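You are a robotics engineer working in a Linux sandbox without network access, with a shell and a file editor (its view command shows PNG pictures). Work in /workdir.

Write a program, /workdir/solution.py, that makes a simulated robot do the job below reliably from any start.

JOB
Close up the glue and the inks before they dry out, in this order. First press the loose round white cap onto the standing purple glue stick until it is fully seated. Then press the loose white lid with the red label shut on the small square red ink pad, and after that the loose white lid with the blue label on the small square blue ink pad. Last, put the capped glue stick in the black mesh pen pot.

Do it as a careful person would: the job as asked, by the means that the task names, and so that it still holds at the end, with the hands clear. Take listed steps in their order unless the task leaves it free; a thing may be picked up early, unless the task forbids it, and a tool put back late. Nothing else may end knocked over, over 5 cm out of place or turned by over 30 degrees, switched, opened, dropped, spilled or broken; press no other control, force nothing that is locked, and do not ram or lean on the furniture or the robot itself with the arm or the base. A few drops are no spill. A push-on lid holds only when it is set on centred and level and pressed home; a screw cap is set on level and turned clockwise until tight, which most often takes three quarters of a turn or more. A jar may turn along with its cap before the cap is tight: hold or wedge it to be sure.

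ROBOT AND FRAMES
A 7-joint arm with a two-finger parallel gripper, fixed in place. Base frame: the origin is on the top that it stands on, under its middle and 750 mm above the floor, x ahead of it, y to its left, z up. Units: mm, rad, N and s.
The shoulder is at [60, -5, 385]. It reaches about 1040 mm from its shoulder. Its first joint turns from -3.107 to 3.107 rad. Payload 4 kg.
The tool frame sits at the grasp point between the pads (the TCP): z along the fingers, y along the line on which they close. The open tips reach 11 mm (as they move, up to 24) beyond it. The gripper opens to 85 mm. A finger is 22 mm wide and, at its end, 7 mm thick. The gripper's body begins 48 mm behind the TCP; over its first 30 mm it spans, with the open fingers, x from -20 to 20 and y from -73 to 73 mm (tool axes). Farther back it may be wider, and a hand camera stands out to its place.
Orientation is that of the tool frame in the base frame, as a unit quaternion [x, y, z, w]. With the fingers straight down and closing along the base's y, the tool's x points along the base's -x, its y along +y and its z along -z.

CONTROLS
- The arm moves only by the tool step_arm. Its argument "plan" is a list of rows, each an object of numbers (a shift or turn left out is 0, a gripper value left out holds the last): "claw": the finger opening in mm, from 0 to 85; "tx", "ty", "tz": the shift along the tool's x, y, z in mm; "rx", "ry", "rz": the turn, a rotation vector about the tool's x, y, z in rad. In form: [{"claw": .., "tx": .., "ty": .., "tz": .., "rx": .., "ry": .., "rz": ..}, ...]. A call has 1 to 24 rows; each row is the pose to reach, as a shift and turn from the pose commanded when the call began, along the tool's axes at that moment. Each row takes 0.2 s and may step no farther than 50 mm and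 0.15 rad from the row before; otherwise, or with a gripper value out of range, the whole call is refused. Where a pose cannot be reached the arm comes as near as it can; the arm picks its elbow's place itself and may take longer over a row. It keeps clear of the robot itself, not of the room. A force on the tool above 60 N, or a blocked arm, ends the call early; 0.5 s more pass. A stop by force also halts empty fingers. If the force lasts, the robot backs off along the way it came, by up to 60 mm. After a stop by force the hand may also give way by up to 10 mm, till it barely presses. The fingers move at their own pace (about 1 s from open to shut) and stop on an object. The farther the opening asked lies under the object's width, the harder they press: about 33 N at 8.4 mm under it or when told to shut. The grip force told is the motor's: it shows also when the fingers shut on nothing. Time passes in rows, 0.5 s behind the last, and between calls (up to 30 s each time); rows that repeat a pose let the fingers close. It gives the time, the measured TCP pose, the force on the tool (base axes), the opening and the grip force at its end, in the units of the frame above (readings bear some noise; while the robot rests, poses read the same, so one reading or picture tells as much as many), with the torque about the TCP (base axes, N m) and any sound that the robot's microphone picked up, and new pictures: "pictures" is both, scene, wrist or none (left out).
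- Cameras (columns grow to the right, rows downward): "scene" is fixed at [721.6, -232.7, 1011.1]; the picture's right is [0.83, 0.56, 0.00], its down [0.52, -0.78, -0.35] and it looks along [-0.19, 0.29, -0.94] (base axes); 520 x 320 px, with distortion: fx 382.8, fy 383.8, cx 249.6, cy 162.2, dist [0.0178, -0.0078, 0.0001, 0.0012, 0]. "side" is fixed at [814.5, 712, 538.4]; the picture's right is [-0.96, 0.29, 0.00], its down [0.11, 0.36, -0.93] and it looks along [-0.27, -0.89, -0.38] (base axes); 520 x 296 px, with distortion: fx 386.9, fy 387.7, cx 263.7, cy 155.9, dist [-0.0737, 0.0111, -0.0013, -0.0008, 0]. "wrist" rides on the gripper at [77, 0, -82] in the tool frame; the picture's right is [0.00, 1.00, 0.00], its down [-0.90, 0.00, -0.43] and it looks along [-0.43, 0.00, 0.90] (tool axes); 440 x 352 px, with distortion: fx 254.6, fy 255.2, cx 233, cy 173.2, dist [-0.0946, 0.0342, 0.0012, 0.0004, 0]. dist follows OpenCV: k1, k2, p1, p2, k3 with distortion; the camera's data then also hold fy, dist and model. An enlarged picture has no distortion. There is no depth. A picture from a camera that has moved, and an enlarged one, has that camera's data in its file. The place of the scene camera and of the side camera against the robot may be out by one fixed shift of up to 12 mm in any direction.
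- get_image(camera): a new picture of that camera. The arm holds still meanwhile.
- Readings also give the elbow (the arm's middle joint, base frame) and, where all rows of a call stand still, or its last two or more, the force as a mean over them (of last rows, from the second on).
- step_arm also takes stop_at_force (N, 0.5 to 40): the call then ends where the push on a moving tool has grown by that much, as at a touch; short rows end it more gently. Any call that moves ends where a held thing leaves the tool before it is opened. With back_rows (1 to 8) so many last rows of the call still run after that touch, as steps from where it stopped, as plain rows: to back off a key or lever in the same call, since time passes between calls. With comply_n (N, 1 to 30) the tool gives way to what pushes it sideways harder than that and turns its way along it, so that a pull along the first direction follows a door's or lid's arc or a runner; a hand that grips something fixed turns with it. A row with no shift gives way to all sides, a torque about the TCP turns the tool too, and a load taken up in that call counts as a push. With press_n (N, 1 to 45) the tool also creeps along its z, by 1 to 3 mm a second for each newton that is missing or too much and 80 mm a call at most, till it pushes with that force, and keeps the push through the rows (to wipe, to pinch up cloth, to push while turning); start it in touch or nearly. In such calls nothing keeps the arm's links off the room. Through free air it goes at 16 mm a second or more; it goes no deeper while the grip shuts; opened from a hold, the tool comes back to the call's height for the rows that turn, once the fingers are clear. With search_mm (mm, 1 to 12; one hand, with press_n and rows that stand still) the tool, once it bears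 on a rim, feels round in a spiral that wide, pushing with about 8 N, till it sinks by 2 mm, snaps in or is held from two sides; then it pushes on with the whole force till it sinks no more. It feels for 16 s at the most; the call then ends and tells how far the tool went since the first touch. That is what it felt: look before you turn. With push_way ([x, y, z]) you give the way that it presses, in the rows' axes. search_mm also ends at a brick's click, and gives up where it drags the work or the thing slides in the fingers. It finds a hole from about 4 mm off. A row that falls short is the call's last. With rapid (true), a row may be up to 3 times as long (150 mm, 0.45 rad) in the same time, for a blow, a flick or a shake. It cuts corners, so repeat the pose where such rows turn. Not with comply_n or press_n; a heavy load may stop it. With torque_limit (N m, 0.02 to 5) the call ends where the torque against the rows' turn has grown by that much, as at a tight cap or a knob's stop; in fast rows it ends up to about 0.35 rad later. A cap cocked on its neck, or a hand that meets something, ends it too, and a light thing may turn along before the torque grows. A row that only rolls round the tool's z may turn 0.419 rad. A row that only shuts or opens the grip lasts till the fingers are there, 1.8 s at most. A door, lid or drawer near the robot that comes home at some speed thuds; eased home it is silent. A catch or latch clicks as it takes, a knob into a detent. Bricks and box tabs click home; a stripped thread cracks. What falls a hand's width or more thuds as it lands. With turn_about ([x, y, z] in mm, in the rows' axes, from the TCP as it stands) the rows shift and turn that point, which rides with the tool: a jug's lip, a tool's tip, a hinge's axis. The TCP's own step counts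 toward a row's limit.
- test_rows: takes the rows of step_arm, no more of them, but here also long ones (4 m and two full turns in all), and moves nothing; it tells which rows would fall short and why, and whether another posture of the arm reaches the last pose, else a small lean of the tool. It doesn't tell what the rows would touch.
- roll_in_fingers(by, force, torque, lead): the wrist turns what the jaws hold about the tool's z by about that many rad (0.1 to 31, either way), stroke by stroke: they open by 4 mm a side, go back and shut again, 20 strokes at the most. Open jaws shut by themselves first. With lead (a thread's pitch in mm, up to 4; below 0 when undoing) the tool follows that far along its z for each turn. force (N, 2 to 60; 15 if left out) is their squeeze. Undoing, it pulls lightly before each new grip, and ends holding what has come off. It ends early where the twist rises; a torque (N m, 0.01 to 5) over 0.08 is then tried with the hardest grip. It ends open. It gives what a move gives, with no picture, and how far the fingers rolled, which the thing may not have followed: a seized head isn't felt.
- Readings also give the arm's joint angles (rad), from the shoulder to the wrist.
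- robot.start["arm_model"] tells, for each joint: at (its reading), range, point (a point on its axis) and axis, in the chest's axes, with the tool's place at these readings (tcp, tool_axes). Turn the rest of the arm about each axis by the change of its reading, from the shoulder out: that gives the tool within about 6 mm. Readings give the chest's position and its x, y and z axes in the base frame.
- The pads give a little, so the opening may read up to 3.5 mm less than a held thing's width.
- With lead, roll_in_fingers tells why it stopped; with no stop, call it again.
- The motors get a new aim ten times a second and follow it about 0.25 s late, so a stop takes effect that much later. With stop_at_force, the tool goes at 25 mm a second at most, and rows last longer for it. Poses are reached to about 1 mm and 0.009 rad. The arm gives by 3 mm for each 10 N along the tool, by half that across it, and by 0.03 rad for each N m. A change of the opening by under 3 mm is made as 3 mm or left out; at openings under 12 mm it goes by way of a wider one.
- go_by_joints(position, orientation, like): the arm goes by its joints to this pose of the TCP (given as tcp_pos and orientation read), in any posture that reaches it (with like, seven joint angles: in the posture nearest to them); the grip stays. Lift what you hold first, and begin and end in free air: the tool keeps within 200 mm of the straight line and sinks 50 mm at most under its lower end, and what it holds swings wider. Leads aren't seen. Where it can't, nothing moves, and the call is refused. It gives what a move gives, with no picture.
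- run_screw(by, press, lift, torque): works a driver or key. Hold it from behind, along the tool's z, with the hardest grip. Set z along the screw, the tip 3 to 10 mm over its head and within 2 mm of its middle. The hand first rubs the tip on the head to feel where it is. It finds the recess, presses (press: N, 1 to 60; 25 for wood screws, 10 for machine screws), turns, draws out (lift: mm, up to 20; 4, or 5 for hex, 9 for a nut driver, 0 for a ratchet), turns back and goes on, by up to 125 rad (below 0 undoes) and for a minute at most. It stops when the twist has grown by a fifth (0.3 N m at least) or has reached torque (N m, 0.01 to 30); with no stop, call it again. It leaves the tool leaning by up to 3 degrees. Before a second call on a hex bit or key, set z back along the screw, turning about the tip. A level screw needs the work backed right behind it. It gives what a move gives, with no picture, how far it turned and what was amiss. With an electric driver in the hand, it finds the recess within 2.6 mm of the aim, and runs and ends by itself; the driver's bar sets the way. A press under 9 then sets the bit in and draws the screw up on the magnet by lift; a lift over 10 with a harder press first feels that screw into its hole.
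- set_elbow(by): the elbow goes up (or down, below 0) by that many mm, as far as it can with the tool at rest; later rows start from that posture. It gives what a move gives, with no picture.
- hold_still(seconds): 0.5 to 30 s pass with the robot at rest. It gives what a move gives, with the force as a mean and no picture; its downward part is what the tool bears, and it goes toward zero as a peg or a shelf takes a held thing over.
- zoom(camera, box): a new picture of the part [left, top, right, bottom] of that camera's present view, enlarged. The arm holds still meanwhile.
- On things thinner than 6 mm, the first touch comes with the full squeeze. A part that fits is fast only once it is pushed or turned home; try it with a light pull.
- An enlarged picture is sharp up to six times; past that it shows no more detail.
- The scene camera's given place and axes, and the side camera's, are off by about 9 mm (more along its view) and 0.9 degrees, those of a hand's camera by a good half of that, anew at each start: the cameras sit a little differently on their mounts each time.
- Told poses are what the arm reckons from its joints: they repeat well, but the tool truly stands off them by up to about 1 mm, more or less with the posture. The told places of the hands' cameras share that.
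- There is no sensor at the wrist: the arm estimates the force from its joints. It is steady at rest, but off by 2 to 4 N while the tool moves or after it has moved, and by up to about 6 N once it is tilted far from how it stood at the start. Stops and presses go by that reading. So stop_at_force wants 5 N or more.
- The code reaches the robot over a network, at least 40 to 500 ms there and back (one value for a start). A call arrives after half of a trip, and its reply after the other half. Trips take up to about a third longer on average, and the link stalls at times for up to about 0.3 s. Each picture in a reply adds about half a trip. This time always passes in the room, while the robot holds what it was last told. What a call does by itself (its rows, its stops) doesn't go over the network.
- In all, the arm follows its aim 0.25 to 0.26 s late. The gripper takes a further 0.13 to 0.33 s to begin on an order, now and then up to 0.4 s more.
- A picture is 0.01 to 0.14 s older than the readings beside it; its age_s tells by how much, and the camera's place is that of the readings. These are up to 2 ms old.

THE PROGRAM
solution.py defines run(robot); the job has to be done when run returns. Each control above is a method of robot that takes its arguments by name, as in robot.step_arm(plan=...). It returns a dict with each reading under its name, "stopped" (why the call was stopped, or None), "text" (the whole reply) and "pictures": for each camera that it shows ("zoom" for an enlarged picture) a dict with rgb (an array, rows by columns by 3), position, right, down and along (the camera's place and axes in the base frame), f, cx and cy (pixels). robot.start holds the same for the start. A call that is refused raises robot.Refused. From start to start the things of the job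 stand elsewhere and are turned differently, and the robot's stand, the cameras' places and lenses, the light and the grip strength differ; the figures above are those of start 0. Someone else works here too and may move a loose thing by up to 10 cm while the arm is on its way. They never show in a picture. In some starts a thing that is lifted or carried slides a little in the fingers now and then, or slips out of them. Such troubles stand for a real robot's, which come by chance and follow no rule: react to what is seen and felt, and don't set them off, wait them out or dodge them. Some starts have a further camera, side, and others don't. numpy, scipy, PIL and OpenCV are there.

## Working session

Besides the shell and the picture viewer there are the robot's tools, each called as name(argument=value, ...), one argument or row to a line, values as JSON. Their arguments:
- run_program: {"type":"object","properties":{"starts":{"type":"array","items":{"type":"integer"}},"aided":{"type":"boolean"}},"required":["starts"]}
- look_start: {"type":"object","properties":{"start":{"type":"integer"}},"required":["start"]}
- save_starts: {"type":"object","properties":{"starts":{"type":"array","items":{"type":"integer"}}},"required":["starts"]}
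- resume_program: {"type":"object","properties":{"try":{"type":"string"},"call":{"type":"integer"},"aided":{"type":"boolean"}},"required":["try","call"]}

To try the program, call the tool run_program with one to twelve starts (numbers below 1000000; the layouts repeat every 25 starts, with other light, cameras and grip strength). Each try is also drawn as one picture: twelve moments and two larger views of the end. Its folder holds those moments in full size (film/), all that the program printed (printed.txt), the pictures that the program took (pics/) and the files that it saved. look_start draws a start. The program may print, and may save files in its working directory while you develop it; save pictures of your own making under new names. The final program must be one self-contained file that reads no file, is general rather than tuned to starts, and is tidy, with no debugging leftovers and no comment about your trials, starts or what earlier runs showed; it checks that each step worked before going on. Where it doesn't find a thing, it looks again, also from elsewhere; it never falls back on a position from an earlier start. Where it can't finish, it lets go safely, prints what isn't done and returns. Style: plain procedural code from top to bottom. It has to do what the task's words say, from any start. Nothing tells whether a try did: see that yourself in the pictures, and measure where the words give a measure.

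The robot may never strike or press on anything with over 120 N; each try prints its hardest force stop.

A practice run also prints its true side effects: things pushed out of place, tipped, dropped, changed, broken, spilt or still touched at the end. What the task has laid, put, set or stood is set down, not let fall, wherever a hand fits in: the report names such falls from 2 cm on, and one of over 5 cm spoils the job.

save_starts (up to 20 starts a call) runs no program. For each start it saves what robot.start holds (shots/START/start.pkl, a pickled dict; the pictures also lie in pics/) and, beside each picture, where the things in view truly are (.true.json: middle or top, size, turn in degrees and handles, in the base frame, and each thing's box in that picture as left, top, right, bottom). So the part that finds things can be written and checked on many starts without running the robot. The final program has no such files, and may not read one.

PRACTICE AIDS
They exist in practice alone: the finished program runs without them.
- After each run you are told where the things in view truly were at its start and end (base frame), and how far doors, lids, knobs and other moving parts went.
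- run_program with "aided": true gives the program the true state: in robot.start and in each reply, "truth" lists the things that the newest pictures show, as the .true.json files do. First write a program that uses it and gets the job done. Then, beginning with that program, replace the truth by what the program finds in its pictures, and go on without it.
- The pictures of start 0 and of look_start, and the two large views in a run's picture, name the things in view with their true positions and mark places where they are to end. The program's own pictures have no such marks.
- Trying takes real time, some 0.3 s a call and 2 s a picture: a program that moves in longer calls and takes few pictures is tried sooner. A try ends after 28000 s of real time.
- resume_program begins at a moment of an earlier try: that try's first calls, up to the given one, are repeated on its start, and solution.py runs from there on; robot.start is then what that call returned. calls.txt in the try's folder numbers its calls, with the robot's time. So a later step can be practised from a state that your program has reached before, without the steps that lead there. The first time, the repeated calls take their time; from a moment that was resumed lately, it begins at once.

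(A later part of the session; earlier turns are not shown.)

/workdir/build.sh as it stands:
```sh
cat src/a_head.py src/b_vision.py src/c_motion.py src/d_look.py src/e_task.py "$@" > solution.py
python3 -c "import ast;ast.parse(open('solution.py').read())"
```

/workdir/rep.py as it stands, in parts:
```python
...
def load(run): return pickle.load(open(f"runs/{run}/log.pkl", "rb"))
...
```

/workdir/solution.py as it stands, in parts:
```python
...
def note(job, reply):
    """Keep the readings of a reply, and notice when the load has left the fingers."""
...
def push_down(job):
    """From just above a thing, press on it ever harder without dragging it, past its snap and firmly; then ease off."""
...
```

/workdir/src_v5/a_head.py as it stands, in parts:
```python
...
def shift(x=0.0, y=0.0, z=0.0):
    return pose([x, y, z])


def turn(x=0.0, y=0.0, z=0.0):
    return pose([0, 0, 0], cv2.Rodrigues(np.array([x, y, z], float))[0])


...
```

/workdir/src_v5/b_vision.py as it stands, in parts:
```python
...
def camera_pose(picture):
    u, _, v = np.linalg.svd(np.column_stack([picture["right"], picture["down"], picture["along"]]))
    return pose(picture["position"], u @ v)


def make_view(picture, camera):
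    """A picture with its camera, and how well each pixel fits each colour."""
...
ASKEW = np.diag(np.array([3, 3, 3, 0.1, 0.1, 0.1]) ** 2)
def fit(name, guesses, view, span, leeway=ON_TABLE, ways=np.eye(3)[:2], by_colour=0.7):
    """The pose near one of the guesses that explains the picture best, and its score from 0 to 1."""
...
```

run_program(
  starts=[15,16,17,18,19,20,21,22,23,24],
)

```text
start 15: the program ran to its end; ended at 216 s after 182 calls; force stops 0; side effects: none; picture: runs/038_start15/film.png
truly, at the start (base frame, mm): purple glue stick middle [538.0, 105.0, 44.0], turned -74.0 degrees; red ink pad middle [516.0, 203.0, 10.0], turned 41.0 degrees; blue ink pad middle [736.0, -90.0, 10.0], turned -118.0 degrees; pen pot middle [257.0, 223.0, 49.0], turned -41.0 degrees
truly, at the end (base frame, mm): purple glue stick middle [256.0, 223.0, 48.0], turned -43.0 degrees; red ink pad middle [517.0, 204.0, 10.0], turned 41.0 degrees; blue ink pad middle [735.0, -90.0, 10.0], turned -119.0 degrees; pen pot middle [257.0, 223.0, 49.0], turned -41.0 degrees; purple glue stick cap middle [256.0, 223.0, 87.0], turned 29.0 degrees; white card scrap middle [439.0, 283.0, 0.0], its own corners [[385.0, 241.0, 0.0], [493.0, 241.0, 0.0], [494.0, 325.0, 0.0], [386.0, 325.0, 0.0]], 100% lying open; red ink pad lid middle [517.0, 204.0, 18.0], turned 41.0 degrees; woof word stamp middle [15.0, 265.0, 10.0], turned 180.0 degrees; stamping platform lid middle [10.0, 245.0, 14.0], turned to -0.3 degrees (shut 0.0, open 180.0); kraft card offcut middle [90.0, 425.0, 0.0], its own corners [[50.0, 431.0, 0.0], [105.0, 388.0, 0.0], [130.0, 419.0, 0.0], [75.0, 462.0, 0.0]], 100% lying open; stamping platform middle [10.0, 249.0, 9.0], turned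 0.0 degrees; brown ink pad lid middle [388.0, 522.0, 18.0], turned 33.0 degrees; brown ink pad middle [388.0, 522.0, 10.0], turned 33.0 degrees; dog stamp middle [551.0, 372.0, 19.0], turned 0.0 degrees; small acrylic block middle [570.0, 286.0, 12.0], turned 5.0 degrees; large acrylic block middle [553.0, 373.0, 9.0], turned -180.0 degrees
truly, parts that move: stamping platform lid turns from 0 (shut) to 180 (open) degrees: -0.3 at the start, -0.3 to -0.3 on the way, -0.3 at the end; stamp case lid turns from 0 (shut) to 178 (open) degrees: -0 at the start, -0 to -0 on the way, -0 at the end
The job is done.

start 16: the program ran to its end; ended at 207 s after 191 calls; force stops 0; side effects: none; picture: runs/038_start16/film.png
truly, at the start (base frame, mm): purple glue stick middle [638.0, 541.0, 44.0], turned -34.0 degrees; red ink pad middle [586.0, 298.0, 10.0], turned -95.0 degrees; blue ink pad middle [420.0, 368.0, 10.0], turned 132.0 degrees; pen pot middle [724.0, 436.0, 49.0], turned 99.0 degrees; red ink pad lid middle [339.0, 127.0, 6.0], turned -135.0 degrees; blue ink pad lid middle [247.0, 233.0, 6.0], turned -135.0 degrees; purple glue stick cap middle [467.0, 325.0, 15.0], turned -135.0 degrees; small acrylic block middle [542.0, 137.0, 12.0], turned -130.0 degrees; stamp scrubbing pad middle [290.0, -21.0, 7.0], turned -135.0 degrees; dog stamp middle [616.0, 90.0, 19.0], turned -135.0 degrees; black ink pad middle [549.0, 12.0, 11.0], turned -153.0 degrees; black ink pad lid middle [549.0, 12.0, 6.0], turned -153.0 degrees; white card scrap middle [632.0, 232.0, 0.0], its own corners [[641.0, 300.0, 0.0], [564.0, 224.0, 0.0], [623.0, 164.0, 0.0], [700.0, 240.0, 0.0]], 100% lying open; large acrylic block middle [615.0, 87.0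, 9.0], turned 45.0 degrees; bowl stamp middle [374.0, -112.0, 6.0], turned -135.0 degrees; stamp case lid middle [392.0, -130.0, 16.0], turned to -0.0 degrees (shut 0.0, open 178.0)
truly, at the end (base frame, mm): purple glue stick middle [725.0, 435.0, 48.0], turned -49.0 degrees; red ink pad middle [586.0, 297.0, 10.0], turned -93.0 degrees; blue ink pad middle [421.0, 368.0, 10.0], turned 131.0 degrees; pen pot middle [724.0, 436.0, 49.0], turned 99.0 degrees; purple glue stick cap middle [725.0, 435.0, 87.0], turned -74.0 degrees; red ink pad lid middle [586.0, 297.0, 18.0], turned 175.0 degrees; white card scrap middle [632.0, 232.0, 0.0], its own corners [[641.0, 300.0, 0.0], [564.0, 224.0, 0.0], [623.0, 164.0, 0.0], [700.0, 240.0, 0.0]], 100% lying open; blue ink pad lid middle [421.0, 368.0, 18.0], turned -138.0 degrees; small acrylic block middle [542.0, 137.0, 12.0], turned -130.0 degrees; dog stamp middle [616.0, 90.0, 19.0], turned -135.0 degrees; large acrylic block middle [615.0, 87.0, 9.0], turned 45.0 degrees; stamping platform lid middle [908.0, 563.0, 14.0], turned to -0.3 degrees (shut 0.0, open 180.0); woof word stamp middle [919.0, 545.0, 10.0], turned 45.0 degrees; stamping platform middle [911.0, 559.0, 9.0], turned -135.0 degrees; brown ink pad lid middle [837.0, 99.0, 18.0], turned -102.0 degrees; brown ink pad middle [837.0, 99.0, 10.0], turned -102.0 degrees
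truly, parts that move: stamp case lid turns from 0 (shut) to 178 (open) degrees: -0 at the start, -0 to -0 on the way, -0 at the end; stamping platform lid turns from 0 (shut) to 180 (open) degrees: -0.3 at the start, -0.3 to -0.3 on the way, -0.3 at the end
The job is done.

start 17: the program ran to its end; ended at 217 s after 206 calls; force stops 0; side effects: none; picture: runs/038_start17/film.png
truly, at the start (base frame, mm): purple glue stick middle [831.0, -234.0, 44.0], turned -68.0 degrees; red ink pad middle [670.0, -183.0, 10.0], turned 86.0 degrees; blue ink pad middle [544.0, 7.0, 10.0], turned -151.0 degrees; pen pot middle [811.0, -44.0, 49.0], turned -156.0 degrees; stamp case lid middle [185.0, -369.0, 16.0], turned to -0.0 degrees (shut 0.0, open 178.0); bone stamp middle [227.0, -390.0, 6.0], turned 180.0 degrees; mister pump head middle [25.0, -350.0, 111.0], slid to -0.0 (shut 0.0, open 5.0); bowl stamp middle [185.0, -344.0, 6.0], turned 180.0 degrees; stamp case middle [185.0, -367.0, 5.0], turned 180.0 degrees; black ink pad middle [396.0, -380.0, 11.0], turned 161.0 degrees; black ink pad lid middle [396.0, -380.0, 6.0], turned 161.0 degrees; heart stamp middle [145.0, -388.0, 6.0], turned 180.0 degrees; stamp scrubbing pad middle [190.0, -220.0, 7.0], turned 180.0 degrees; stamp cleaner mister middle [25.0, -350.0, 50.0], turned 180.0 degrees; dog stamp middle [498.0, -372.0, 19.0], turned 180.0 degrees; small acrylic block middle [480.0, -286.0, 12.0], turned -175.0 degrees
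truly, at the end (base frame, mm): purple glue stick middle [812.0, -46.0, 48.0], turned -53.0 degrees; red ink pad middle [670.0, -183.0, 10.0], turned 86.0 degrees; blue ink pad middle [545.0, 7.0, 10.0], turned -151.0 degrees; pen pot middle [811.0, -44.0, 49.0], turned -156.0 degrees; purple glue stick cap middle [812.0, -46.0, 87.0], turned -163.0 degrees; red ink pad lid middle [671.0, -184.0, 19.0], turned 176.0 degrees; blue ink pad lid middle [545.0, 7.0, 18.0], turned -151.0 degrees; white card scrap middle [610.0, -283.0, 0.0], its own corners [[665.0, -242.0, 0.0], [557.0, -241.0, 0.0], [556.0, -325.0, 0.0], [664.0, -326.0, 0.0]], 100% lying open; small acrylic block middle [480.0, -286.0, 12.0], turned -175.0 degrees; dog stamp middle [498.0, -372.0, 19.0], turned 180.0 degrees; large acrylic block middle [497.0, -373.0, 9.0], turned 0.0 degrees; stamping platform lid middle [1040.0, -245.0, 14.0], turned to -0.3 degrees (shut 0.0, open 180.0)
truly, parts that move: stamp case lid turns from 0 (shut) to 178 (open) degrees: -0 at the start, -0 to -0 on the way, -0 at the end; mister pump head slides from 0 (shut) to 5 (open) mm: -0 at the start, -0 to -0 on the way, -0 at the end; stamping platform lid turns from 0 (shut) to 180 (open) degrees: -0.3 at the start, -0.3 to -0.3 on the way, -0.3 at the end
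The red lid has slipped out of the fingers.
The job is done.

start 18: the program ran to its end; ended at 210 s after 174 calls; force stops 0; side effects: none; picture: runs/038_start18/film.png
truly, at the start (base frame, mm): purple glue stick middle [245.0, 259.0, 44.0], turned -174.0 degrees; red ink pad middle [572.0, 190.0, 10.0], turned -171.0 degrees; blue ink pad middle [440.0, 173.0, 10.0], turned -161.0 degrees; pen pot middle [144.0, 278.0, 49.0], turned 108.0 degrees; blue ink pad lid middle [660.0, 10.0, 6.0], turned 0.0 degrees; purple glue stick cap middle [440.0, 100.0, 15.0], turned 0.0 degrees
truly, at the end (base frame, mm): purple glue stick middle [145.0, 278.0, 48.0], turned -159.0 degrees; red ink pad middle [573.0, 190.0, 10.0], turned -171.0 degrees; blue ink pad middle [441.0, 173.0, 10.0], turned -161.0 degrees; pen pot middle [144.0, 278.0, 49.0], turned 108.0 degrees; purple glue stick cap middle [145.0, 278.0, 87.0], turned 14.0 degrees; kraft card offcut middle [40.0, 425.0, 0.0], its own corners [[0.0, 431.0, 0.0], [55.0, 388.0, 0.0], [80.0, 419.0, 0.0], [25.0, 462.0, 0.0]], 100% lying open; woof word stamp middle [-35.0, 265.0, 10.0], turned 180.0 degrees; stamping platform lid middle [-40.0, 245.0, 14.0], turned to -0.3 degrees (shut 0.0, open 180.0); stamping platform middle [-40.0, 249.0, 9.0], turned 0.0 degrees; white card scrap middle [389.0, 283.0, 0.0], its own corners [[335.0, 241.0, 0.0], [443.0, 241.0, 0.0], [444.0, 325.0, 0.0], [336.0, 325.0, 0.0]], 100% lying open; brown ink pad lid middle [338.0, 522.0, 18.0], turned 33.0 degrees; brown ink pad middle [338.0, 522.0, 10.0], turned 33.0 degrees; red card offcut middle [-40.0, 515.0, 0.0], its own corners [[-75.0, 482.0, 0.0], [8.0, 519.0, 0.0], [-5.0, 548.0, 0.0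], [-88.0, 511.0, 0.0]], 100% lying open; blue ink pad lid middle [441.0, 173.0, 18.0], turned 19.0 degrees; red marker middle [225.0, 623.0, 6.0], turned 93.0 degrees; gift box roof middle [40.0, 651.0, 69.0], turned to -0.0 degrees (shut 0.0, open 200.0)
truly, parts that move: stamping platform lid turns from 0 (shut) to 180 (open) degrees: -0.3 at the start, -0.3 to -0.3 on the way, -0.3 at the end; gift box roof turns from 0 (shut) to 200 (open) degrees: -0 at the start, -0 to -0 on the way, -0 at the end; stamp case lid turns from 0 (shut) to 178 (open) degrees: -0 at the start, -0 to -0 on the way, -0 at the end
The job is done.

start 19: the program ran to its end; ended at 266 s after 207 calls; force stops 0; side effects: none; picture: runs/038_start19/film.png
truly, at the start (base frame, mm): purple glue stick middle [341.0, -24.0, 44.0], turned 5.0 degrees; red ink pad middle [284.0, 204.0, 10.0], turned 155.0 degrees; blue ink pad middle [369.0, 188.0, 10.0], turned 84.0 degrees; pen pot middle [167.0, 228.0, 49.0], turned -166.0 degrees; blue ink pad lid middle [610.0, 10.0, 6.0], turned 0.0 degrees; purple glue stick cap middle [390.0, 100.0, 15.0], turned 0.0 degrees; red ink pad lid middle [620.0, 150.0, 6.0], turned 0.0 degrees
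truly, at the end (base frame, mm): purple glue stick middle [166.0, 228.0, 48.0], turned 65.0 degrees; red ink pad middle [284.0, 204.0, 10.0], turned 155.0 degrees; blue ink pad middle [369.0, 189.0, 10.0], turned 84.0 degrees; pen pot middle [167.0, 228.0, 49.0], turned -166.0 degrees; purple glue stick cap middle [166.0, 228.0, 87.0], turned 46.0 degrees; red ink pad lid middle [284.0, 204.0, 18.0], turned -25.0 degrees; white card scrap middle [339.0, 283.0, 0.0], its own corners [[285.0, 241.0, 0.0], [393.0, 241.0, 0.0], [394.0, 325.0, 0.0], [286.0, 325.0, 0.0]], 100% lying open; blue ink pad lid middle [369.0, 189.0, 18.0], turned -6.0 degrees; kraft card offcut middle [-10.0, 425.0, 0.0], its own corners [[-50.0, 431.0, 0.0], [5.0, 388.0, 0.0], [30.0, 419.0, 0.0], [-25.0, 462.0, 0.0]], 100% lying open; woof word stamp middle [-85.0, 265.0, 10.0], turned 180.0 degrees; stamping platform lid middle [-90.0, 245.0, 14.0], turned to -0.3 degrees (shut 0.0, open 180.0); stamping platform middle [-90.0, 249.0, 9.0], turned 0.0 degrees; brown ink pad lid middle [288.0, 522.0, 18.0], turned 33.0 degrees; brown ink pad middle [288.0, 522.0, 10.0], turned 33.0 degrees; dog stamp middle [451.0, 372.0, 19.0], turned 0.0 degrees; small acrylic block middle [470.0, 286.0, 12.0], turned 5.0 degrees
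truly, parts that move: stamping platform lid turns from 0 (shut) to 180 (open) degrees: -0.3 at the start, -0.3 to -0.3 on the way, -0.3 at the end; stamp case lid turns from 0 (shut) to 178 (open) degrees: -0 at the start, -0 to -0 on the way, -0 at the end; mister pump head slides from 0 (shut) to 5 (open) mm: -0 at the start, -0 to -0 on the way, -0 at the end
The job is done.

start 20: the program ran to its end; ended at 359 s after 253 calls; force stops 0; side effects: none; picture: runs/038_start20/film.png
truly, at the start (base frame, mm): purple glue stick middle [627.0, 550.0, 44.0], turned -53.0 degrees; red ink pad middle [422.0, 407.0, 10.0], turned -166.0 degrees; blue ink pad middle [346.0, 239.0, 10.0], turned -34.0 degrees; pen pot middle [559.0, 400.0, 49.0], turned 121.0 degrees
truly, at the end (base frame, mm): purple glue stick middle [559.0, 400.0, 48.0], turned 118.0 degrees; red ink pad middle [422.0, 407.0, 10.0], turned -166.0 degrees; blue ink pad middle [347.0, 240.0, 10.0], turned -34.0 degrees; pen pot middle [559.0, 400.0, 49.0], turned 121.0 degrees; purple glue stick cap middle [559.0, 400.0, 87.0], turned 39.0 degrees; red ink pad lid middle [422.0, 407.0, 18.0], turned -76.0 degrees; white card scrap middle [632.0, 232.0, 0.0], its own corners [[641.0, 300.0, 0.0], [564.0, 224.0, 0.0], [623.0, 164.0, 0.0], [700.0, 240.0, 0.0]], 100% lying open; blue ink pad lid middle [347.0, 240.0, 18.0], turned -124.0 degrees; small acrylic block middle [542.0, 137.0, 12.0], turned -130.0 degrees; dog stamp middle [616.0, 90.0, 19.0], turned -135.0 degrees; large acrylic block middle [615.0, 87.0, 9.0], turned 45.0 degrees; stamping platform lid middle [908.0, 563.0, 14.0], turned to -0.3 degrees (shut 0.0, open 180.0); stamping platform middle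 [911.0, 559.0, 9.0], turned -135.0 degrees
truly, parts that move: stamping platform lid turns from 0 (shut) to 180 (open) degrees: -0.3 at the start, -0.3 to -0.3 on the way, -0.3 at the end; stamp case lid turns from 0 (shut) to 178 (open) degrees: -0 at the start, -0 to -0 on the way, -0 at the end
The capped stick has slipped out of the fingers.
The job is done.

start 21: the program ran to its end; ended at 215 s after 192 calls; force stops 0; side effects: none; picture: runs/038_start21/film.png
truly, at the start (base frame, mm): purple glue stick middle [282.0, 460.0, 44.0], turned -127.0 degrees; red ink pad middle [435.0, 473.0, 10.0], turned -7.0 degrees; blue ink pad middle [341.0, 652.0, 10.0], turned 48.0 degrees; pen pot middle [158.0, 318.0, 49.0], turned -179.0 degrees
truly, at the end (base frame, mm): purple glue stick middle [159.0, 317.0, 48.0], turned -112.0 degrees; red ink pad middle [435.0, 473.0, 10.0], turned -7.0 degrees; blue ink pad middle [341.0, 653.0, 10.0], turned 48.0 degrees; pen pot middle [158.0, 318.0, 49.0], turned -179.0 degrees; purple glue stick cap middle [159.0, 317.0, 87.0], turned 22.0 degrees; stamping platform lid middle [-60.0, 286.0, 14.0], turned to -0.3 degrees (shut 0.0, open 180.0); woof word stamp middle [-71.0, 304.0, 10.0], turned -135.0 degrees; stamping platform middle [-63.0, 289.0, 9.0], turned 45.0 degrees; white card scrap middle [217.0, 617.0, 0.0], its own corners [[208.0, 549.0, 0.0], [285.0, 625.0, 0.0], [226.0, 685.0, 0.0], [149.0, 609.0, 0.0]], 100% lying open; red ink pad lid middle [435.0, 473.0, 18.0], turned 82.0 degrees; kraft card offcut middle [-131.0, 470.0, 0.0], its own corners [[-163.0, 446.0, 0.0], [-94.0, 455.0, 0.0], [-98.0, 494.0, 0.0], [-168.0, 486.0, 0.0]], 100% lying open; blue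 ink pad lid middle [341.0, 653.0, 18.0], turned 48.0 degrees
truly, parts that move: stamping platform lid turns from 0 (shut) to 180 (open) degrees: -0.3 at the start, -0.3 to -0.3 on the way, -0.3 at the end; stamp case lid turns from 0 (shut) to 178 (open) degrees: -0 at the start, -0 to -0 on the way, -0 at the end
The red lid has slipped out of the fingers.
The job is done.

start 22: the program ran to its end; ended at 224 s after 187 calls; force stops 0; side effects: none; picture: runs/038_start22/film.png
truly, at the start (base frame, mm): purple glue stick middle [447.0, 594.0, 44.0], turned -139.0 degrees; red ink pad middle [551.0, 532.0, 10.0], turned 98.0 degrees; blue ink pad middle [482.0, 361.0, 10.0], turned -159.0 degrees; pen pot middle [167.0, 272.0, 49.0], turned -139.0 degrees; purple glue stick cap middle [382.0, 523.0, 15.0], turned 45.0 degrees
truly, at the end (base frame, mm): purple glue stick middle [167.0, 271.0, 48.0], turned -124.0 degrees; red ink pad middle [550.0, 532.0, 10.0], turned 98.0 degrees; blue ink pad middle [482.0, 360.0, 10.0], turned -159.0 degrees; pen pot middle [167.0, 272.0, 49.0], turned -139.0 degrees; purple glue stick cap middle [167.0, 271.0, 87.0], turned 29.0 degrees; stamping platform lid middle [-60.0, 286.0, 14.0], turned to -0.3 degrees (shut 0.0, open 180.0); stamping platform middle [-63.0, 289.0, 9.0], turned 45.0 degrees; woof word stamp middle [-71.0, 304.0, 10.0], turned -135.0 degrees; blue ink pad lid middle [482.0, 360.0, 18.0], turned 21.0 degrees; white card scrap middle [217.0, 617.0, 0.0], its own corners [[208.0, 549.0, 0.0], [285.0, 625.0, 0.0], [225.0, 685.0, 0.0], [149.0, 609.0, 0.0]], 100% lying open; kraft card offcut middle [-131.0, 470.0, 0.0], its own corners [[-163.0, 446.0, 0.0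], [-94.0, 455.0, 0.0], [-99.0, 494.0, 0.0], [-168.0, 486.0, 0.0]], 100% lying open
truly, parts that move: stamping platform lid turns from 0 (shut) to 180 (open) degrees: -0.3 at the start, -0.3 to -0.3 on the way, -0.3 at the end; stamp case lid turns from 0 (shut) to 178 (open) degrees: -0 at the start, -0 to -0 on the way, -0 at the end
The job is done.

start 23: the program ran to its end; ended at 216 s after 197 calls; force stops 0; side effects: none; picture: runs/038_start23/film.png
truly, at the start (base frame, mm): purple glue stick middle [288.0, 609.0, 44.0], turned -69.0 degrees; red ink pad middle [534.0, 684.0, 10.0], turned 165.0 degrees; blue ink pad middle [631.0, 576.0, 10.0], turned 94.0 degrees; pen pot middle [269.0, 202.0, 49.0], turned 113.0 degrees; purple glue stick cap middle [311.0, 453.0, 15.0], turned 45.0 degrees
truly, at the end (base frame, mm): purple glue stick middle [269.0, 200.0, 48.0], turned -99.0 degrees; red ink pad middle [533.0, 684.0, 10.0], turned 165.0 degrees; blue ink pad middle [632.0, 577.0, 10.0], turned 94.0 degrees; pen pot middle [269.0, 202.0, 49.0], turned 113.0 degrees; purple glue stick cap middle [269.0, 200.0, 87.0], turned 31.0 degrees; white card scrap middle [146.0, 546.0, 0.0], its own corners [[137.0, 478.0, 0.0], [214.0, 554.0, 0.0], [155.0, 614.0, 0.0], [78.0, 538.0, 0.0]], 100% lying open
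truly, parts that move: stamp case lid turns from 0 (shut) to 178 (open) degrees: -0 at the start, -0 to -0 on the way, -0 at the end; mister pump head slides from 0 (shut) to 5 (open) mm: -0 at the start, -0 to -0 on the way, -0 at the end; stamping platform lid turns from 0 (shut) to 180 (open) degrees: -0.3 at the start, -0.3 to -0.3 on the way, -0.3 at the end
The job is done.

start 24: the program ran to its end; ended at 223 s after 177 calls; force stops 0; side effects: none; picture: runs/038_start24/film.png
truly, at the start (base frame, mm): purple glue stick middle [555.0, -104.0, 44.0], turned -164.0 degrees; red ink pad middle [854.0, 48.0, 10.0], turned 0.0 degrees; blue ink pad middle [843.0, -28.0, 10.0], turned -132.0 degrees; pen pot middle [296.0, 84.0, 49.0], turned -99.0 degrees; purple glue stick cap middle [540.0, 100.0, 15.0], turned 0.0 degrees; blue ink pad lid middle [760.0, 10.0, 6.0], turned 0.0 degrees
truly, at the end (base frame, mm): purple glue stick middle [296.0, 84.0, 48.0], turned -133.0 degrees; red ink pad middle [856.0, 48.0, 10.0], turned 0.0 degrees; blue ink pad middle [844.0, -27.0, 10.0], turned -132.0 degrees; pen pot middle [296.0, 84.0, 49.0], turned -99.0 degrees; purple glue stick cap middle [296.0, 84.0, 87.0], turned 1.0 degrees; white card scrap middle [489.0, 283.0, 0.0], its own corners [[435.0, 241.0, 0.0], [543.0, 241.0, 0.0], [544.0, 325.0, 0.0], [436.0, 325.0, 0.0]], 100% lying open; stamping platform lid middle [60.0, 245.0, 14.0], turned to -0.3 degrees (shut 0.0, open 180.0); stamping platform middle [60.0, 249.0, 9.0], turned 0.0 degrees; woof word stamp middle [65.0, 265.0, 10.0], turned 180.0 degrees; small acrylic block middle [620.0, 286.0, 12.0], turned 5.0 degrees
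truly, parts that move: stamping platform lid turns from 0 (shut) to 180 (open) degrees: -0.3 at the start, -0.3 to -0.3 on the way, -0.3 at the end; stamp case lid turns from 0 (shut) to 178 (open) degrees: -0 at the start, -0 to -0 on the way, -0 at the end
The job is done.
```

```bash
cd /workdir && ls runs/038_start17 runs/038_start17/film; head -c 1500 runs/038_start17/calls.txt; echo; sed -n '95,150p' runs/038_start17/calls.txt | cut -c1-220; ls runs/038_start17/pics | wc -l; ls runs/038_start17/pics | head -5
```

```text
runs/038_start17:
calls.txt
film
film.png
pics
printed.txt
solution.py

runs/038_start17/film:
00_0s.png
01_16s.png
02_33s.png
03_46s.png
04_66s.png
05_83s.png
06_101s.png
07_123s.png
08_147s.png
09_164s.png
10_194s.png
11_217s.png
1 2.6 s step_arm
2 4.3 s step_arm
3 5.4 s hold_still
4 5.4 s zoom
5 7.5 s step_arm
6 8.5 s hold_still
7 8.5 s zoom
8 8.6 s zoom
9 8.8 s zoom
10 8.9 s zoom
11 9.0 s zoom
12 9.1 s zoom
13 9.5 s zoom
14 10.4 s zoom
15 11.4 s zoom
16 11.6 s zoom
17 14.4 s zoom
18 15.7 s zoom
19 15.8 s zoom
20 16.2 s zoom
21 19.0 s zoom
22 19.1 s zoom
23 19.4 s zoom
24 21.2 s zoom
25 21.3 s zoom
26 21.4 s zoom
27 21.5 s zoom
28 25.6 s step_arm
29 25.6 s get_image
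30 25.8 s zoom
31 25.9 s zoom
32 28.1 s step_arm
33 28.2 s get_image
34 28.3 s zoom
35 28.4 s zoom
36 31.5 s step_arm
37 32.8 s set_elbow
38 32.8 s get_image
39 33.0 s zoom
40 33.2 s zoom
41 36.0 s step_arm
42 36.0 s get_image
43 36.2 s zoom
44 36.3 s zoom
45 39.8 s step_arm
46 39.9 s get_image
47 40.1 s zoom
48 40.3 s zoom
49 43.7 s step_arm
50 43.7 s get_image
51 44.1 s zoom
52 44.2 s zoom
53 46.3 s step_arm
54 46.3 s get_image
55 46.5 s zoom
56 46.6 s zoom
57 49.5 s step_arm
58 49.5 s get_image
59 49.7 s zoom
60 51.9 s step_arm
61 51.9 s get_image
62 52.1 s zoom
63 54.6 s step_arm
64 55.5 s step_arm
65 55.6 s zoom
66 56.4 s step_arm
67 59.5 s step_arm
68 61.4 s step_arm
69 65.9 s step_arm
70 65.9 s zoom
71 66.1 s zoom
72 67.1 s step_arm
73 67.1 s zoom
74 68.6 s step_arm
75 72.0 s step_arm
76 72.7 s step_arm
77 73.8 s step_arm
78 75.5 s step_arm
79 75.6 s zoom
80 76.5 s step_arm
81 78.0 s step_arm
82 79.2 s set_elbow
83 80.0 s step_arm
84 81.1 s step_arm
85 81.9 s step_arm
86 82.6 s step_arm
87 83.4 s step_arm
88 84.2 s step_arm
89 84.9
95 90.4 s zoom
96 92.0 s step_arm
97 92.0 s get_image
98 92.3 s zoom
99 95.1 s step_arm
100 95.2 s get_image
101 95.5 s zoom
102 97.2 s step_arm
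103 98.4 s step_arm
104 98.4 s zoom
105 99.3 s step_arm
106 101.5 s step_arm
107 103.3 s step_arm
108 105.6 s step_arm
109 106.7 s step_arm
110 109.3 s step_arm
111 109.3 s get_image
112 109.6 s zoom
113 112.3 s step_arm
114 112.3 s get_image
115 113.1 s zoom
116 113.9 s zoom
117 115.4 s step_arm
118 117.2 s step_arm
119 117.2 s zoom
120 118.5 s step_arm
121 120.6 s step_arm
122 122.5 s step_arm
123 125.7 s step_arm
124 125.7 s zoom
125 127.1 s step_arm
126 127.1 s zoom
127 128.5 s step_arm
128 130.5 s step_arm
129 132.0 s step_arm
130 133.0 s step_arm
131 133.1 s zoom
132 134.2 s step_arm
133 135.7 s step_arm
134 136.8 s step_arm
135 138.6 s step_arm
136 140.0 s step_arm
137 140.7 s step_arm
138 141.5 s step_arm
139 142.2 s step_arm
140 143.0 s step_arm
141 143.7 s step_arm
142 145.7 s step_arm
143 146.6 s step_arm
144 146.7 s zoom
145 147.7 s step_arm
146 150.2 s step_arm
147 150.2 s get_image
148 150.4 s zoom
149 152.9 s step_arm
150 153.0 s get_image
182
000_scene.json
000_scene.png
000_side.json
000_side.png
000_wrist.json
```

View /workdir/runs/038_start17/film.png

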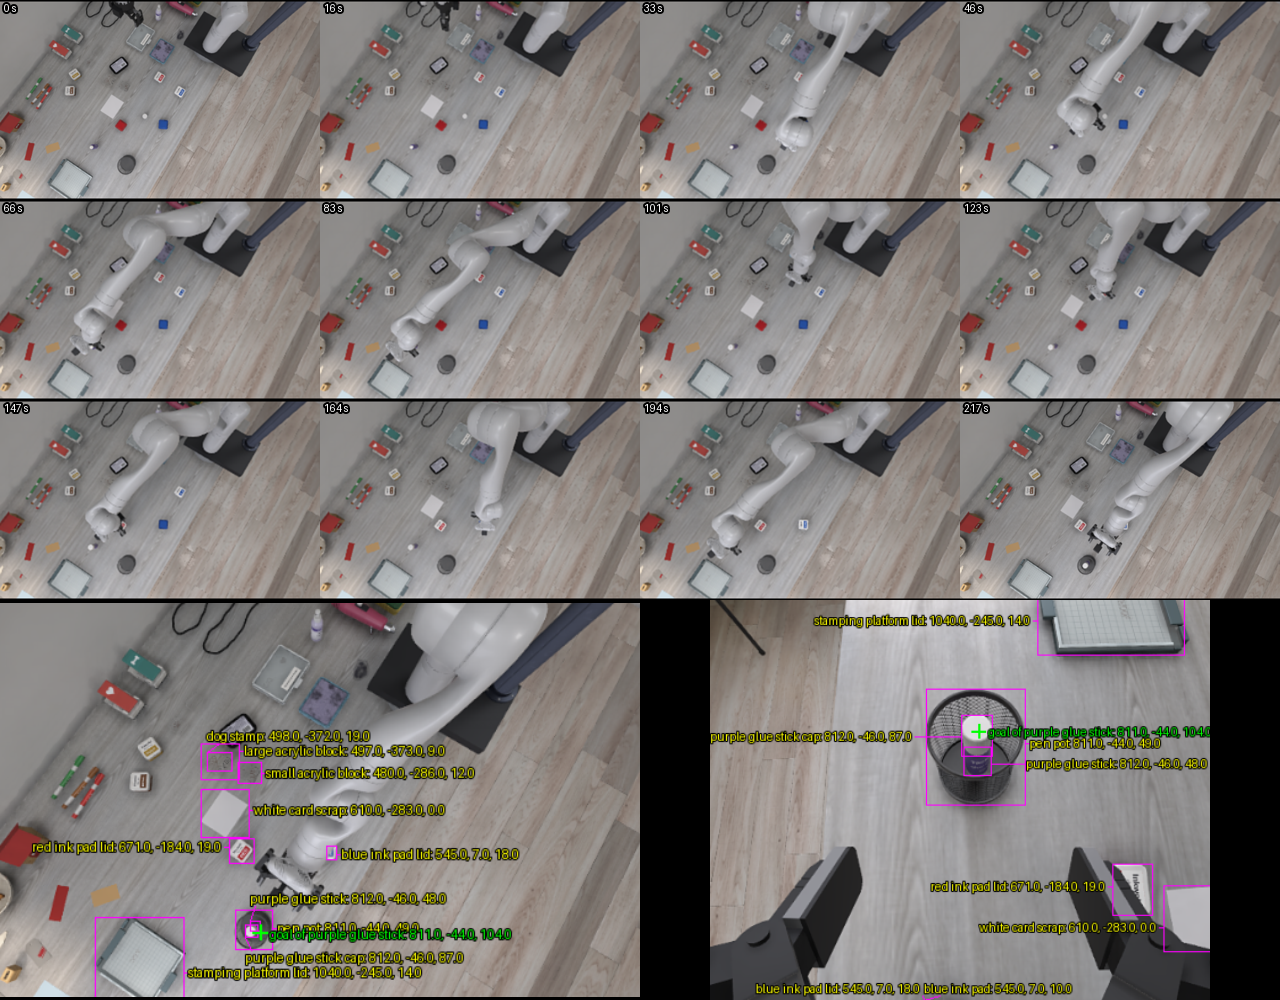

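```bash
cd /workdir && ls runs/038_start17/pics | sed -n '100,182p' | grep png | tr '\n' ' '; cat runs/038_start17/pics/144_zoom.json 2>/dev/null | head -c 600; cat mont.py
```

```text
071_zoom.png 074_zoom.png 081_zoom.png 082_zoom.png 084_zoom.png 091_zoom.png 110_zoom.png 112_wrist.png 113_zoom.png 116_wrist.png 117_zoom.png 120_zoom.png 129_wrist.png 130_zoom.png 132_wrist.png 133_zoom.png 134_zoom.png 138_zoom.png 144_zoom.png 146_zoom.png 152_zoom.png 167_zoom.png 170_wrist.png 171_zoom.png 173_wrist.png 174_zoom.png 178_zoom.png 184_zoom.png 186_zoom.png 191_zoom.png 206_zoom.png 209_wrist.png 210_zoom.png 212_wrist.png 213_zoom.png 216_zoom.png 221_zoom.png 222_zoom.png 225_zoom.png 233_wrist.png 234_zoom.png 235_zoom.png {"position": [709.0, -184.7, 139.3], "right": [-0.0648, -0.9979, 0.0049], "down": [-0.9028, 0.0608, 0.4258], "along": [-0.4252, 0.0231, -0.9048], "f": 602.3, "cx": 242.5, "cy": 297.5, "age_s": 0.034}import cv2,sys,numpy as np
def mont(ims,out,cols=3,scale=1):
    ims=[cv2.imread(i) if isinstance(i,str) else i for i in ims]
    h=max(i.shape[0] for i in ims); w=max(i.shape[1] for i in ims)
    rows=(len(ims)+cols-1)//cols
    M=np.zeros((rows*h,cols*w,3),np.uint8)
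    for k,i in enumerate(ims): M[k//cols*h:k//cols*h+i.shape[0],k%cols*w:k%cols*w+i.shape[1]]=i
    if scale!=1: M=cv2.resize(M,None,fx=scale,fy=scale,interpolation=cv2.INTER_AREA if scale<1 else cv2.INTER_CUBIC)
    cv2.imwrite(out,M)
if __name__=='__main__': mont(sys.argv[3:],'m.png',int(sys.argv[1]),float(sys.argv[2]))
```

```bash
cd /workdir && P=runs/038_start17/pics; python3 mont.py 3 1 $P/144_zoom.png $P/146_zoom.png $P/152_zoom.png $P/167_zoom.png $P/191_zoom.png $P/206_zoom.png; cat > q5.py <<'EOF'
from rep import *
import json
def view_of(p):
    d=json.load(open(p+".json")); d["rgb"]=cv2.imread(p+".png")[...,::-1]
    v=make_view(d,camera_pose(d)); v.raw=d["rgb"]; return v
P="runs/038_start17/pics/"
for k,name,xy in ((152,"red lid",(670,-183)),(167,"red lid",(670,-183)),(191,"blue lid",(545,7)),(206,"blue lid",(545,7))):
    v=view_of(P+f"{k:03d}_zoom")
    g=[shift(*xy,12)@turn(z=np.radians(a)) for a in range(0,360,5)]
    f,s=fit(name,g,v,8); f,s=fit(name,[f],v,2,ASKEW); f,s=fit(name,[f],v,1,ASKEW)
    print(k,f[:3,3],np.degrees(f[:2,2]),round(s,2))
EOF
python3 q5.py
```

```text
152 [ 675.6  -179.17   13.76] [-0.15  0.28] 0.79
167 [ 676.62 -180.66   13.83] [-0.11  0.32] 0.85
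191 [546.5   13.04  13.94] [-0.26  0.17] 0.82
206 [549.76  11.09  12.73] [-0.18  0.27] 0.89
```

View /workdir/m.png

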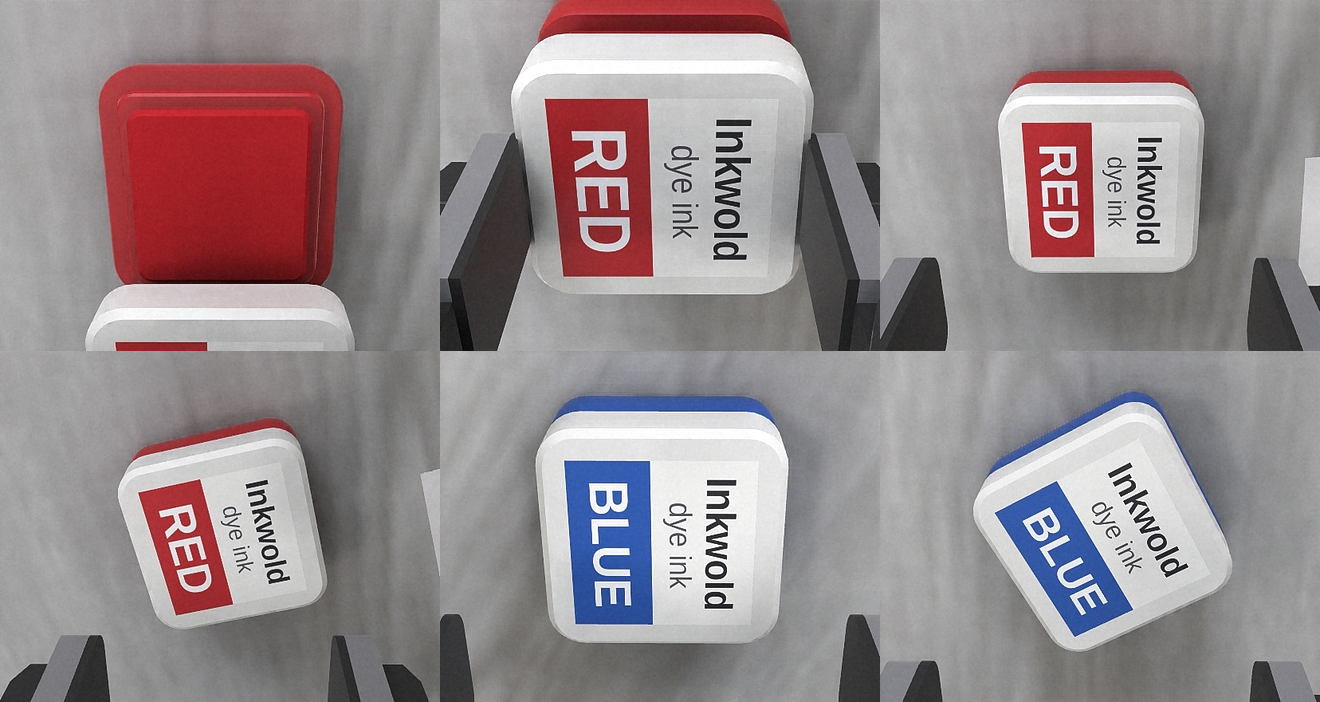

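```bash
cd /workdir && cp solution.py final_v1.py && cat > src/x_diag.py <<'EOF'


np.set_printoptions(suppress=True, linewidth=200, precision=2)
def run(robot):
    job = SimpleNamespace(robot=robot, places={}, spots=[], failed=[], not_there=[], tumbled=set(), pot_belongs=None, held=None, sounds="")
    note(job, robot.start)
    global note0
    note0 = note
    def spy(job, reply):
        note0(job, reply)
        print(job.tool[:3, 3], job.force, job.width, [r for r in reply["text"].splitlines() if r.startswith("heard")], (job.stopped or "")[:50])
    globals()["note"] = spy
    def truth():
        r = robot.get_image(camera="wrist")
        print([(t["name"], t.get("middle"), t.get("size")) for t in r["truth"] if "red ink" in t["name"]])
    print(robot.start["text"][:600])
    truth()
    for k in range(2):
        push_down(job)
        truth()
EOF
sh build.sh src/x_diag.py
```

```text
(no output)
```

resume_program(
  try="038_start17",
  call=135,
  aided=true,
)

```text
start 17: the program ran to its end; ended at 155 s after 19 calls; force stops 0; side effects: none; picture: runs/039_start17/film.png
truly, at the start (base frame, mm): purple glue stick middle [831.0, -234.0, 44.0], turned -68.0 degrees; red ink pad middle [670.0, -183.0, 10.0], turned 86.0 degrees; blue ink pad middle [544.0, 7.0, 10.0], turned -151.0 degrees; pen pot middle [811.0, -44.0, 49.0], turned -156.0 degrees; stamp case lid middle [185.0, -369.0, 16.0], turned to -0.0 degrees (shut 0.0, open 178.0); bone stamp middle [227.0, -390.0, 6.0], turned 180.0 degrees; mister pump head middle [25.0, -350.0, 111.0], slid to -0.0 (shut 0.0, open 5.0); bowl stamp middle [185.0, -344.0, 6.0], turned 180.0 degrees; stamp case middle [185.0, -367.0, 5.0], turned 180.0 degrees; black ink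 pad middle [396.0, -380.0, 11.0], turned 161.0 degrees; black ink pad lid middle [396.0, -380.0, 6.0], turned 161.0 degrees; heart stamp middle [145.0, -388.0, 6.0], turned 180.0 degrees; stamp scrubbing pad middle [190.0, -220.0, 7.0], turned 180.0 degrees; stamp cleaner mister middle [25.0, -350.0, 50.0], turned 180.0 degrees; dog stamp middle [498.0, -372.0, 19.0], turned 180.0 degrees; small acrylic block middle [480.0, -286.0, 12.0], turned -175.0 degrees
truly, at the end (base frame, mm): purple glue stick middle [831.0, -236.0, 44.0], turned -68.0 degrees; red ink pad middle [670.0, -183.0, 10.0], turned 86.0 degrees; blue ink pad middle [544.0, 7.0, 10.0], turned -151.0 degrees; pen pot middle [811.0, -44.0, 49.0], turned -156.0 degrees; red ink pad lid middle [670.0, -183.0, 18.0], turned 176.0 degrees; white card scrap middle [610.0, -283.0, 0.0], its own corners [[665.0, -242.0, 0.0], [557.0, -241.0, 0.0], [556.0, -325.0, 0.0], [664.0, -326.0, 0.0]], 100% lying open; purple glue stick cap middle [831.0, -236.0, 83.0], turned -178.0 degrees; small acrylic block middle [480.0, -286.0, 12.0], turned -175.0 degrees; dog stamp middle [498.0, -372.0, 19.0], turned 180.0 degrees; large acrylic block middle [497.0, -373.0, 9.0], turned 0.0 degrees; brown ink pad lid middle [662.0, -522.0, 18.0], turned -147.0 degrees; black ink pad middle [396.0, -380.0, 11.0], turned 161.0 degrees; black ink pad lid middle [396.0, -380.0, 6.0], turned 161.0 degrees; brown ink pad middle [662.0, -522.0, 10.0], turned -147.0 degrees; stamping platform lid middle [1040.0, -245.0, 14.0], turned to -0.3 degrees (shut 0.0, open 180.0); woof word stamp middle [1035.0, -265.0, 10.0], turned 0.0 degrees
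truly, parts that move: stamp case lid turns from 0 (shut) to 178 (open) degrees: -0 at the start, -0 to -0 on the way, -0 at the end; mister pump head slides from 0 (shut) to 5 (open) mm: -0 at the start, -0 to -0 on the way, -0 at the end; stamping platform lid turns from 0 (shut) to 180 (open) degrees: -0.3 at the start, -0.3 to -0.3 on the way, -0.3 at the end
time_s: 138.6
tcp_pos: [670.7, -184.4, 60.8]
orientation: [0.989, -0.147, -0.002, 0.0]
contact_force: [-0.5, -1.6, -1.6]
wrist_torque: [0.23, -0.17, 0.11]
grip_width: 0.0
grasp_force: 31.8
joint angles: [-0.382, 1.168, -0.204, 1.04, 0.23, 0.956, -0.129]
elbow: [417.1, -148.9, 550.9]
joints allow a turn about the tool's z of: [3.491, -3.491]
chest position: [0.0, 0.1, 384.8]
chest axes: [[1.0, 0.0, 0.0], [0.0, 1.0, 0.0], [0.0, 0.0, 1.0]]
[('red ink pad', None, [50.0, 50.0, 20.0]), ('red ink pad lid', None, [50.0, 50.0, 12.0])]
[ 671.7 -184.2   49. ] [-1.6 -2.7 -0.4] 0.0 [] stopped in row 3: the force on the tool changed by
[ 672.  -184.4   48.8] [-2.  -1.9  3.1] 0.0 [] 
[ 672.3 -184.6   48.6] [-3.1 -1.9  7.2] 0.0 [] 
[ 672.6 -184.5   48.5] [-4.8 -2.  11.8] 0.0 [] 
[ 672.4 -184.2   47.5] [-5.  -2.4 13.5] 0.0 ['heard: snap'] 
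[ 672.5 -184.2   47.4] [-5.2 -1.7 17.6] 0.0 [] 
[ 672.6 -184.3   47.4] [-7.5 -1.1 22.5] 0.0 [] 
[ 671.4 -184.6   64.9] [-1.7 -1.9 -2.2] 0.0 [] 
[('red ink pad', None, [50.0, 50.0, 20.0]), ('red ink pad lid', None, [50.0, 50.0, 12.0])]
[ 671.2 -184.5   49.2] [-2.1 -1.9 -0.9] 0.0 [] 
[ 671.6 -184.8   47.9] [-2.6 -2.   1.3] 0.0 [] 
[ 671.7 -184.8   47.7] [-4.3 -1.9  5.7] 0.0 [] 
[ 671.7 -184.8   47.7] [-4.9 -1.1 10.1] 0.0 [] 
[ 671.8 -184.8   47.6] [-6.1 -1.5 14. ] 0.0 [] 
[ 672.1 -184.8   47.5] [-6.9 -1.7 18.3] 0.0 [] 
[ 672.3 -184.7   47.4] [-8.1 -0.7 22.6] 0.0 [] 
[ 671.  -184.3   65.9] [-1.7 -1.2 -0.4] 0.0 [] 
[('red ink pad', None, [50.0, 50.0, 20.0]), ('red ink pad lid', None, [50.0, 50.0, 12.0])]
```

```bash
cd /workdir && cat > solution.py <<'EOF'
def run(robot):
    print([r for r in robot.start["text"].splitlines() if r.startswith(("heard", "tcp_pos", "contact", "stopped", "grip_w"))], robot.start["stopped"])
EOF
```

```text
(no output)
```

resume_program(
  try="038_start17",
  call=140,
)

```text
start 17: the program ran to its end; ended at 143 s after 0 calls; force stops 0; side effects: red pad/cap is still touched; picture: runs/040_start17/film.png
truly, at the start (base frame, mm): purple glue stick middle [831.0, -234.0, 44.0], turned -68.0 degrees; red ink pad middle [670.0, -183.0, 10.0], turned 86.0 degrees; blue ink pad middle [544.0, 7.0, 10.0], turned -151.0 degrees; pen pot middle [811.0, -44.0, 49.0], turned -156.0 degrees; stamp case lid middle [185.0, -369.0, 16.0], turned to -0.0 degrees (shut 0.0, open 178.0); bone stamp middle [227.0, -390.0, 6.0], turned 180.0 degrees; mister pump head middle [25.0, -350.0, 111.0], slid to -0.0 (shut 0.0, open 5.0); bowl stamp middle [185.0, -344.0, 6.0], turned 180.0 degrees; stamp case middle [185.0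, -367.0, 5.0], turned 180.0 degrees; black ink pad middle [396.0, -380.0, 11.0], turned 161.0 degrees; black ink pad lid middle [396.0, -380.0, 6.0], turned 161.0 degrees; heart stamp middle [145.0, -388.0, 6.0], turned 180.0 degrees; stamp scrubbing pad middle [190.0, -220.0, 7.0], turned 180.0 degrees; stamp cleaner mister middle [25.0, -350.0, 50.0], turned 180.0 degrees; dog stamp middle [498.0, -372.0, 19.0], turned 180.0 degrees; small acrylic block middle [480.0, -286.0, 12.0], turned -175.0 degrees
truly, at the end (base frame, mm): purple glue stick middle [831.0, -236.0, 44.0], turned -68.0 degrees; red ink pad middle [671.0, -184.0, 10.0], turned 86.0 degrees; blue ink pad middle [544.0, 7.0, 10.0], turned -151.0 degrees; pen pot middle [811.0, -44.0, 49.0], turned -156.0 degrees; red ink pad lid middle [672.0, -184.0, 19.0], turned 176.0 degrees; white card scrap middle [610.0, -283.0, 0.0], its own corners [[665.0, -242.0, 0.0], [557.0, -241.0, 0.0], [556.0, -325.0, 0.0], [664.0, -326.0, 0.0]], 100% lying open; purple glue stick cap middle [831.0, -236.0, 83.0], turned -178.0 degrees; small acrylic block middle [480.0, -286.0, 12.0], turned -175.0 degrees; dog stamp middle [498.0, -372.0, 19.0], turned 180.0 degrees; large acrylic block middle [497.0, -373.0, 9.0], turned 0.0 degrees; brown ink pad lid middle [662.0, -522.0, 18.0], turned -147.0 degrees; black ink pad middle [396.0, -380.0, 11.0], turned 161.0 degrees; brown ink pad middle [662.0, -522.0, 10.0], turned -147.0 degrees; black ink pad lid middle [396.0, -380.0, 6.0], turned 161.0 degrees; stamping platform lid middle [1040.0, -245.0, 14.0], turned to -0.3 degrees (shut 0.0, open 180.0); woof word stamp middle [1035.0, -265.0, 10.0], turned 0.0 degrees
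truly, parts that move: stamp case lid turns from 0 (shut) to 178 (open) degrees: -0 at the start, -0 to -0 on the way, -0 at the end; mister pump head slides from 0 (shut) to 5 (open) mm: -0 at the start, -0 to -0 on the way, -0 at the end; stamping platform lid turns from 0 (shut) to 180 (open) degrees: -0.3 at the start, -0.3 to -0.3 on the way, -0.3 at the end
['tcp_pos: [672.2, -184.7, 48.8]', 'contact_force: [-5.5, -0.8, 16.7]', 'grip_width: 0.0'] None
```

resume_program(
  try="038_start17",
  call=141,
)

```text
start 17: the program ran to its end; ended at 144 s after 0 calls; force stops 0; side effects: red pad/cap is still touched; picture: runs/041_start17/film.png
truly, at the start (base frame, mm): purple glue stick middle [831.0, -234.0, 44.0], turned -68.0 degrees; red ink pad middle [670.0, -183.0, 10.0], turned 86.0 degrees; blue ink pad middle [544.0, 7.0, 10.0], turned -151.0 degrees; pen pot middle [811.0, -44.0, 49.0], turned -156.0 degrees; stamp case lid middle [185.0, -369.0, 16.0], turned to -0.0 degrees (shut 0.0, open 178.0); bone stamp middle [227.0, -390.0, 6.0], turned 180.0 degrees; mister pump head middle [25.0, -350.0, 111.0], slid to -0.0 (shut 0.0, open 5.0); bowl stamp middle [185.0, -344.0, 6.0], turned 180.0 degrees; stamp case middle [185.0, -367.0, 5.0], turned 180.0 degrees; black ink pad middle [396.0, -380.0, 11.0], turned 161.0 degrees; black ink pad lid middle [396.0, -380.0, 6.0], turned 161.0 degrees; heart stamp middle [145.0, -388.0, 6.0], turned 180.0 degrees; stamp scrubbing pad middle [190.0, -220.0, 7.0], turned 180.0 degrees; stamp cleaner mister middle [25.0, -350.0, 50.0], turned 180.0 degrees; dog stamp middle [498.0, -372.0, 19.0], turned 180.0 degrees; small acrylic block middle [480.0, -286.0, 12.0], turned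 -175.0 degrees
truly, at the end (base frame, mm): purple glue stick middle [831.0, -236.0, 44.0], turned -68.0 degrees; red ink pad middle [672.0, -184.0, 10.0], turned 86.0 degrees; blue ink pad middle [544.0, 7.0, 10.0], turned -151.0 degrees; pen pot middle [811.0, -44.0, 49.0], turned -156.0 degrees; red ink pad lid middle [672.0, -184.0, 19.0], turned 176.0 degrees; white card scrap middle [610.0, -283.0, 0.0], its own corners [[665.0, -242.0, 0.0], [557.0, -241.0, 0.0], [556.0, -325.0, 0.0], [664.0, -326.0, 0.0]], 100% lying open; purple glue stick cap middle [831.0, -236.0, 83.0], turned -178.0 degrees; small acrylic block middle [480.0, -286.0, 12.0], turned -175.0 degrees; dog stamp middle [498.0, -372.0, 19.0], turned 180.0 degrees; large acrylic block middle [497.0, -373.0, 9.0], turned 0.0 degrees; brown ink pad lid middle [662.0, -522.0, 18.0], turned -147.0 degrees; black ink pad middle [396.0, -380.0, 11.0], turned 161.0 degrees; brown ink pad middle [662.0, -522.0, 10.0], turned -147.0 degrees; black ink pad lid middle [396.0, -380.0, 6.0], turned 161.0 degrees; stamping platform lid middle [1040.0, -245.0, 14.0], turned to -0.3 degrees (shut 0.0, open 180.0); woof word stamp middle [1035.0, -265.0, 10.0], turned 0.0 degrees
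truly, parts that move: stamp case lid turns from 0 (shut) to 178 (open) degrees: -0 at the start, -0 to -0 on the way, -0 at the end; mister pump head slides from 0 (shut) to 5 (open) mm: -0 at the start, -0 to -0 on the way, -0 at the end; stamping platform lid turns from 0 (shut) to 180 (open) degrees: -0.3 at the start, -0.3 to -0.3 on the way, -0.3 at the end
['tcp_pos: [672.2, -184.7, 48.7]', 'contact_force: [-5.1, -0.8, 20.2]', 'grip_width: 0.0'] None
```

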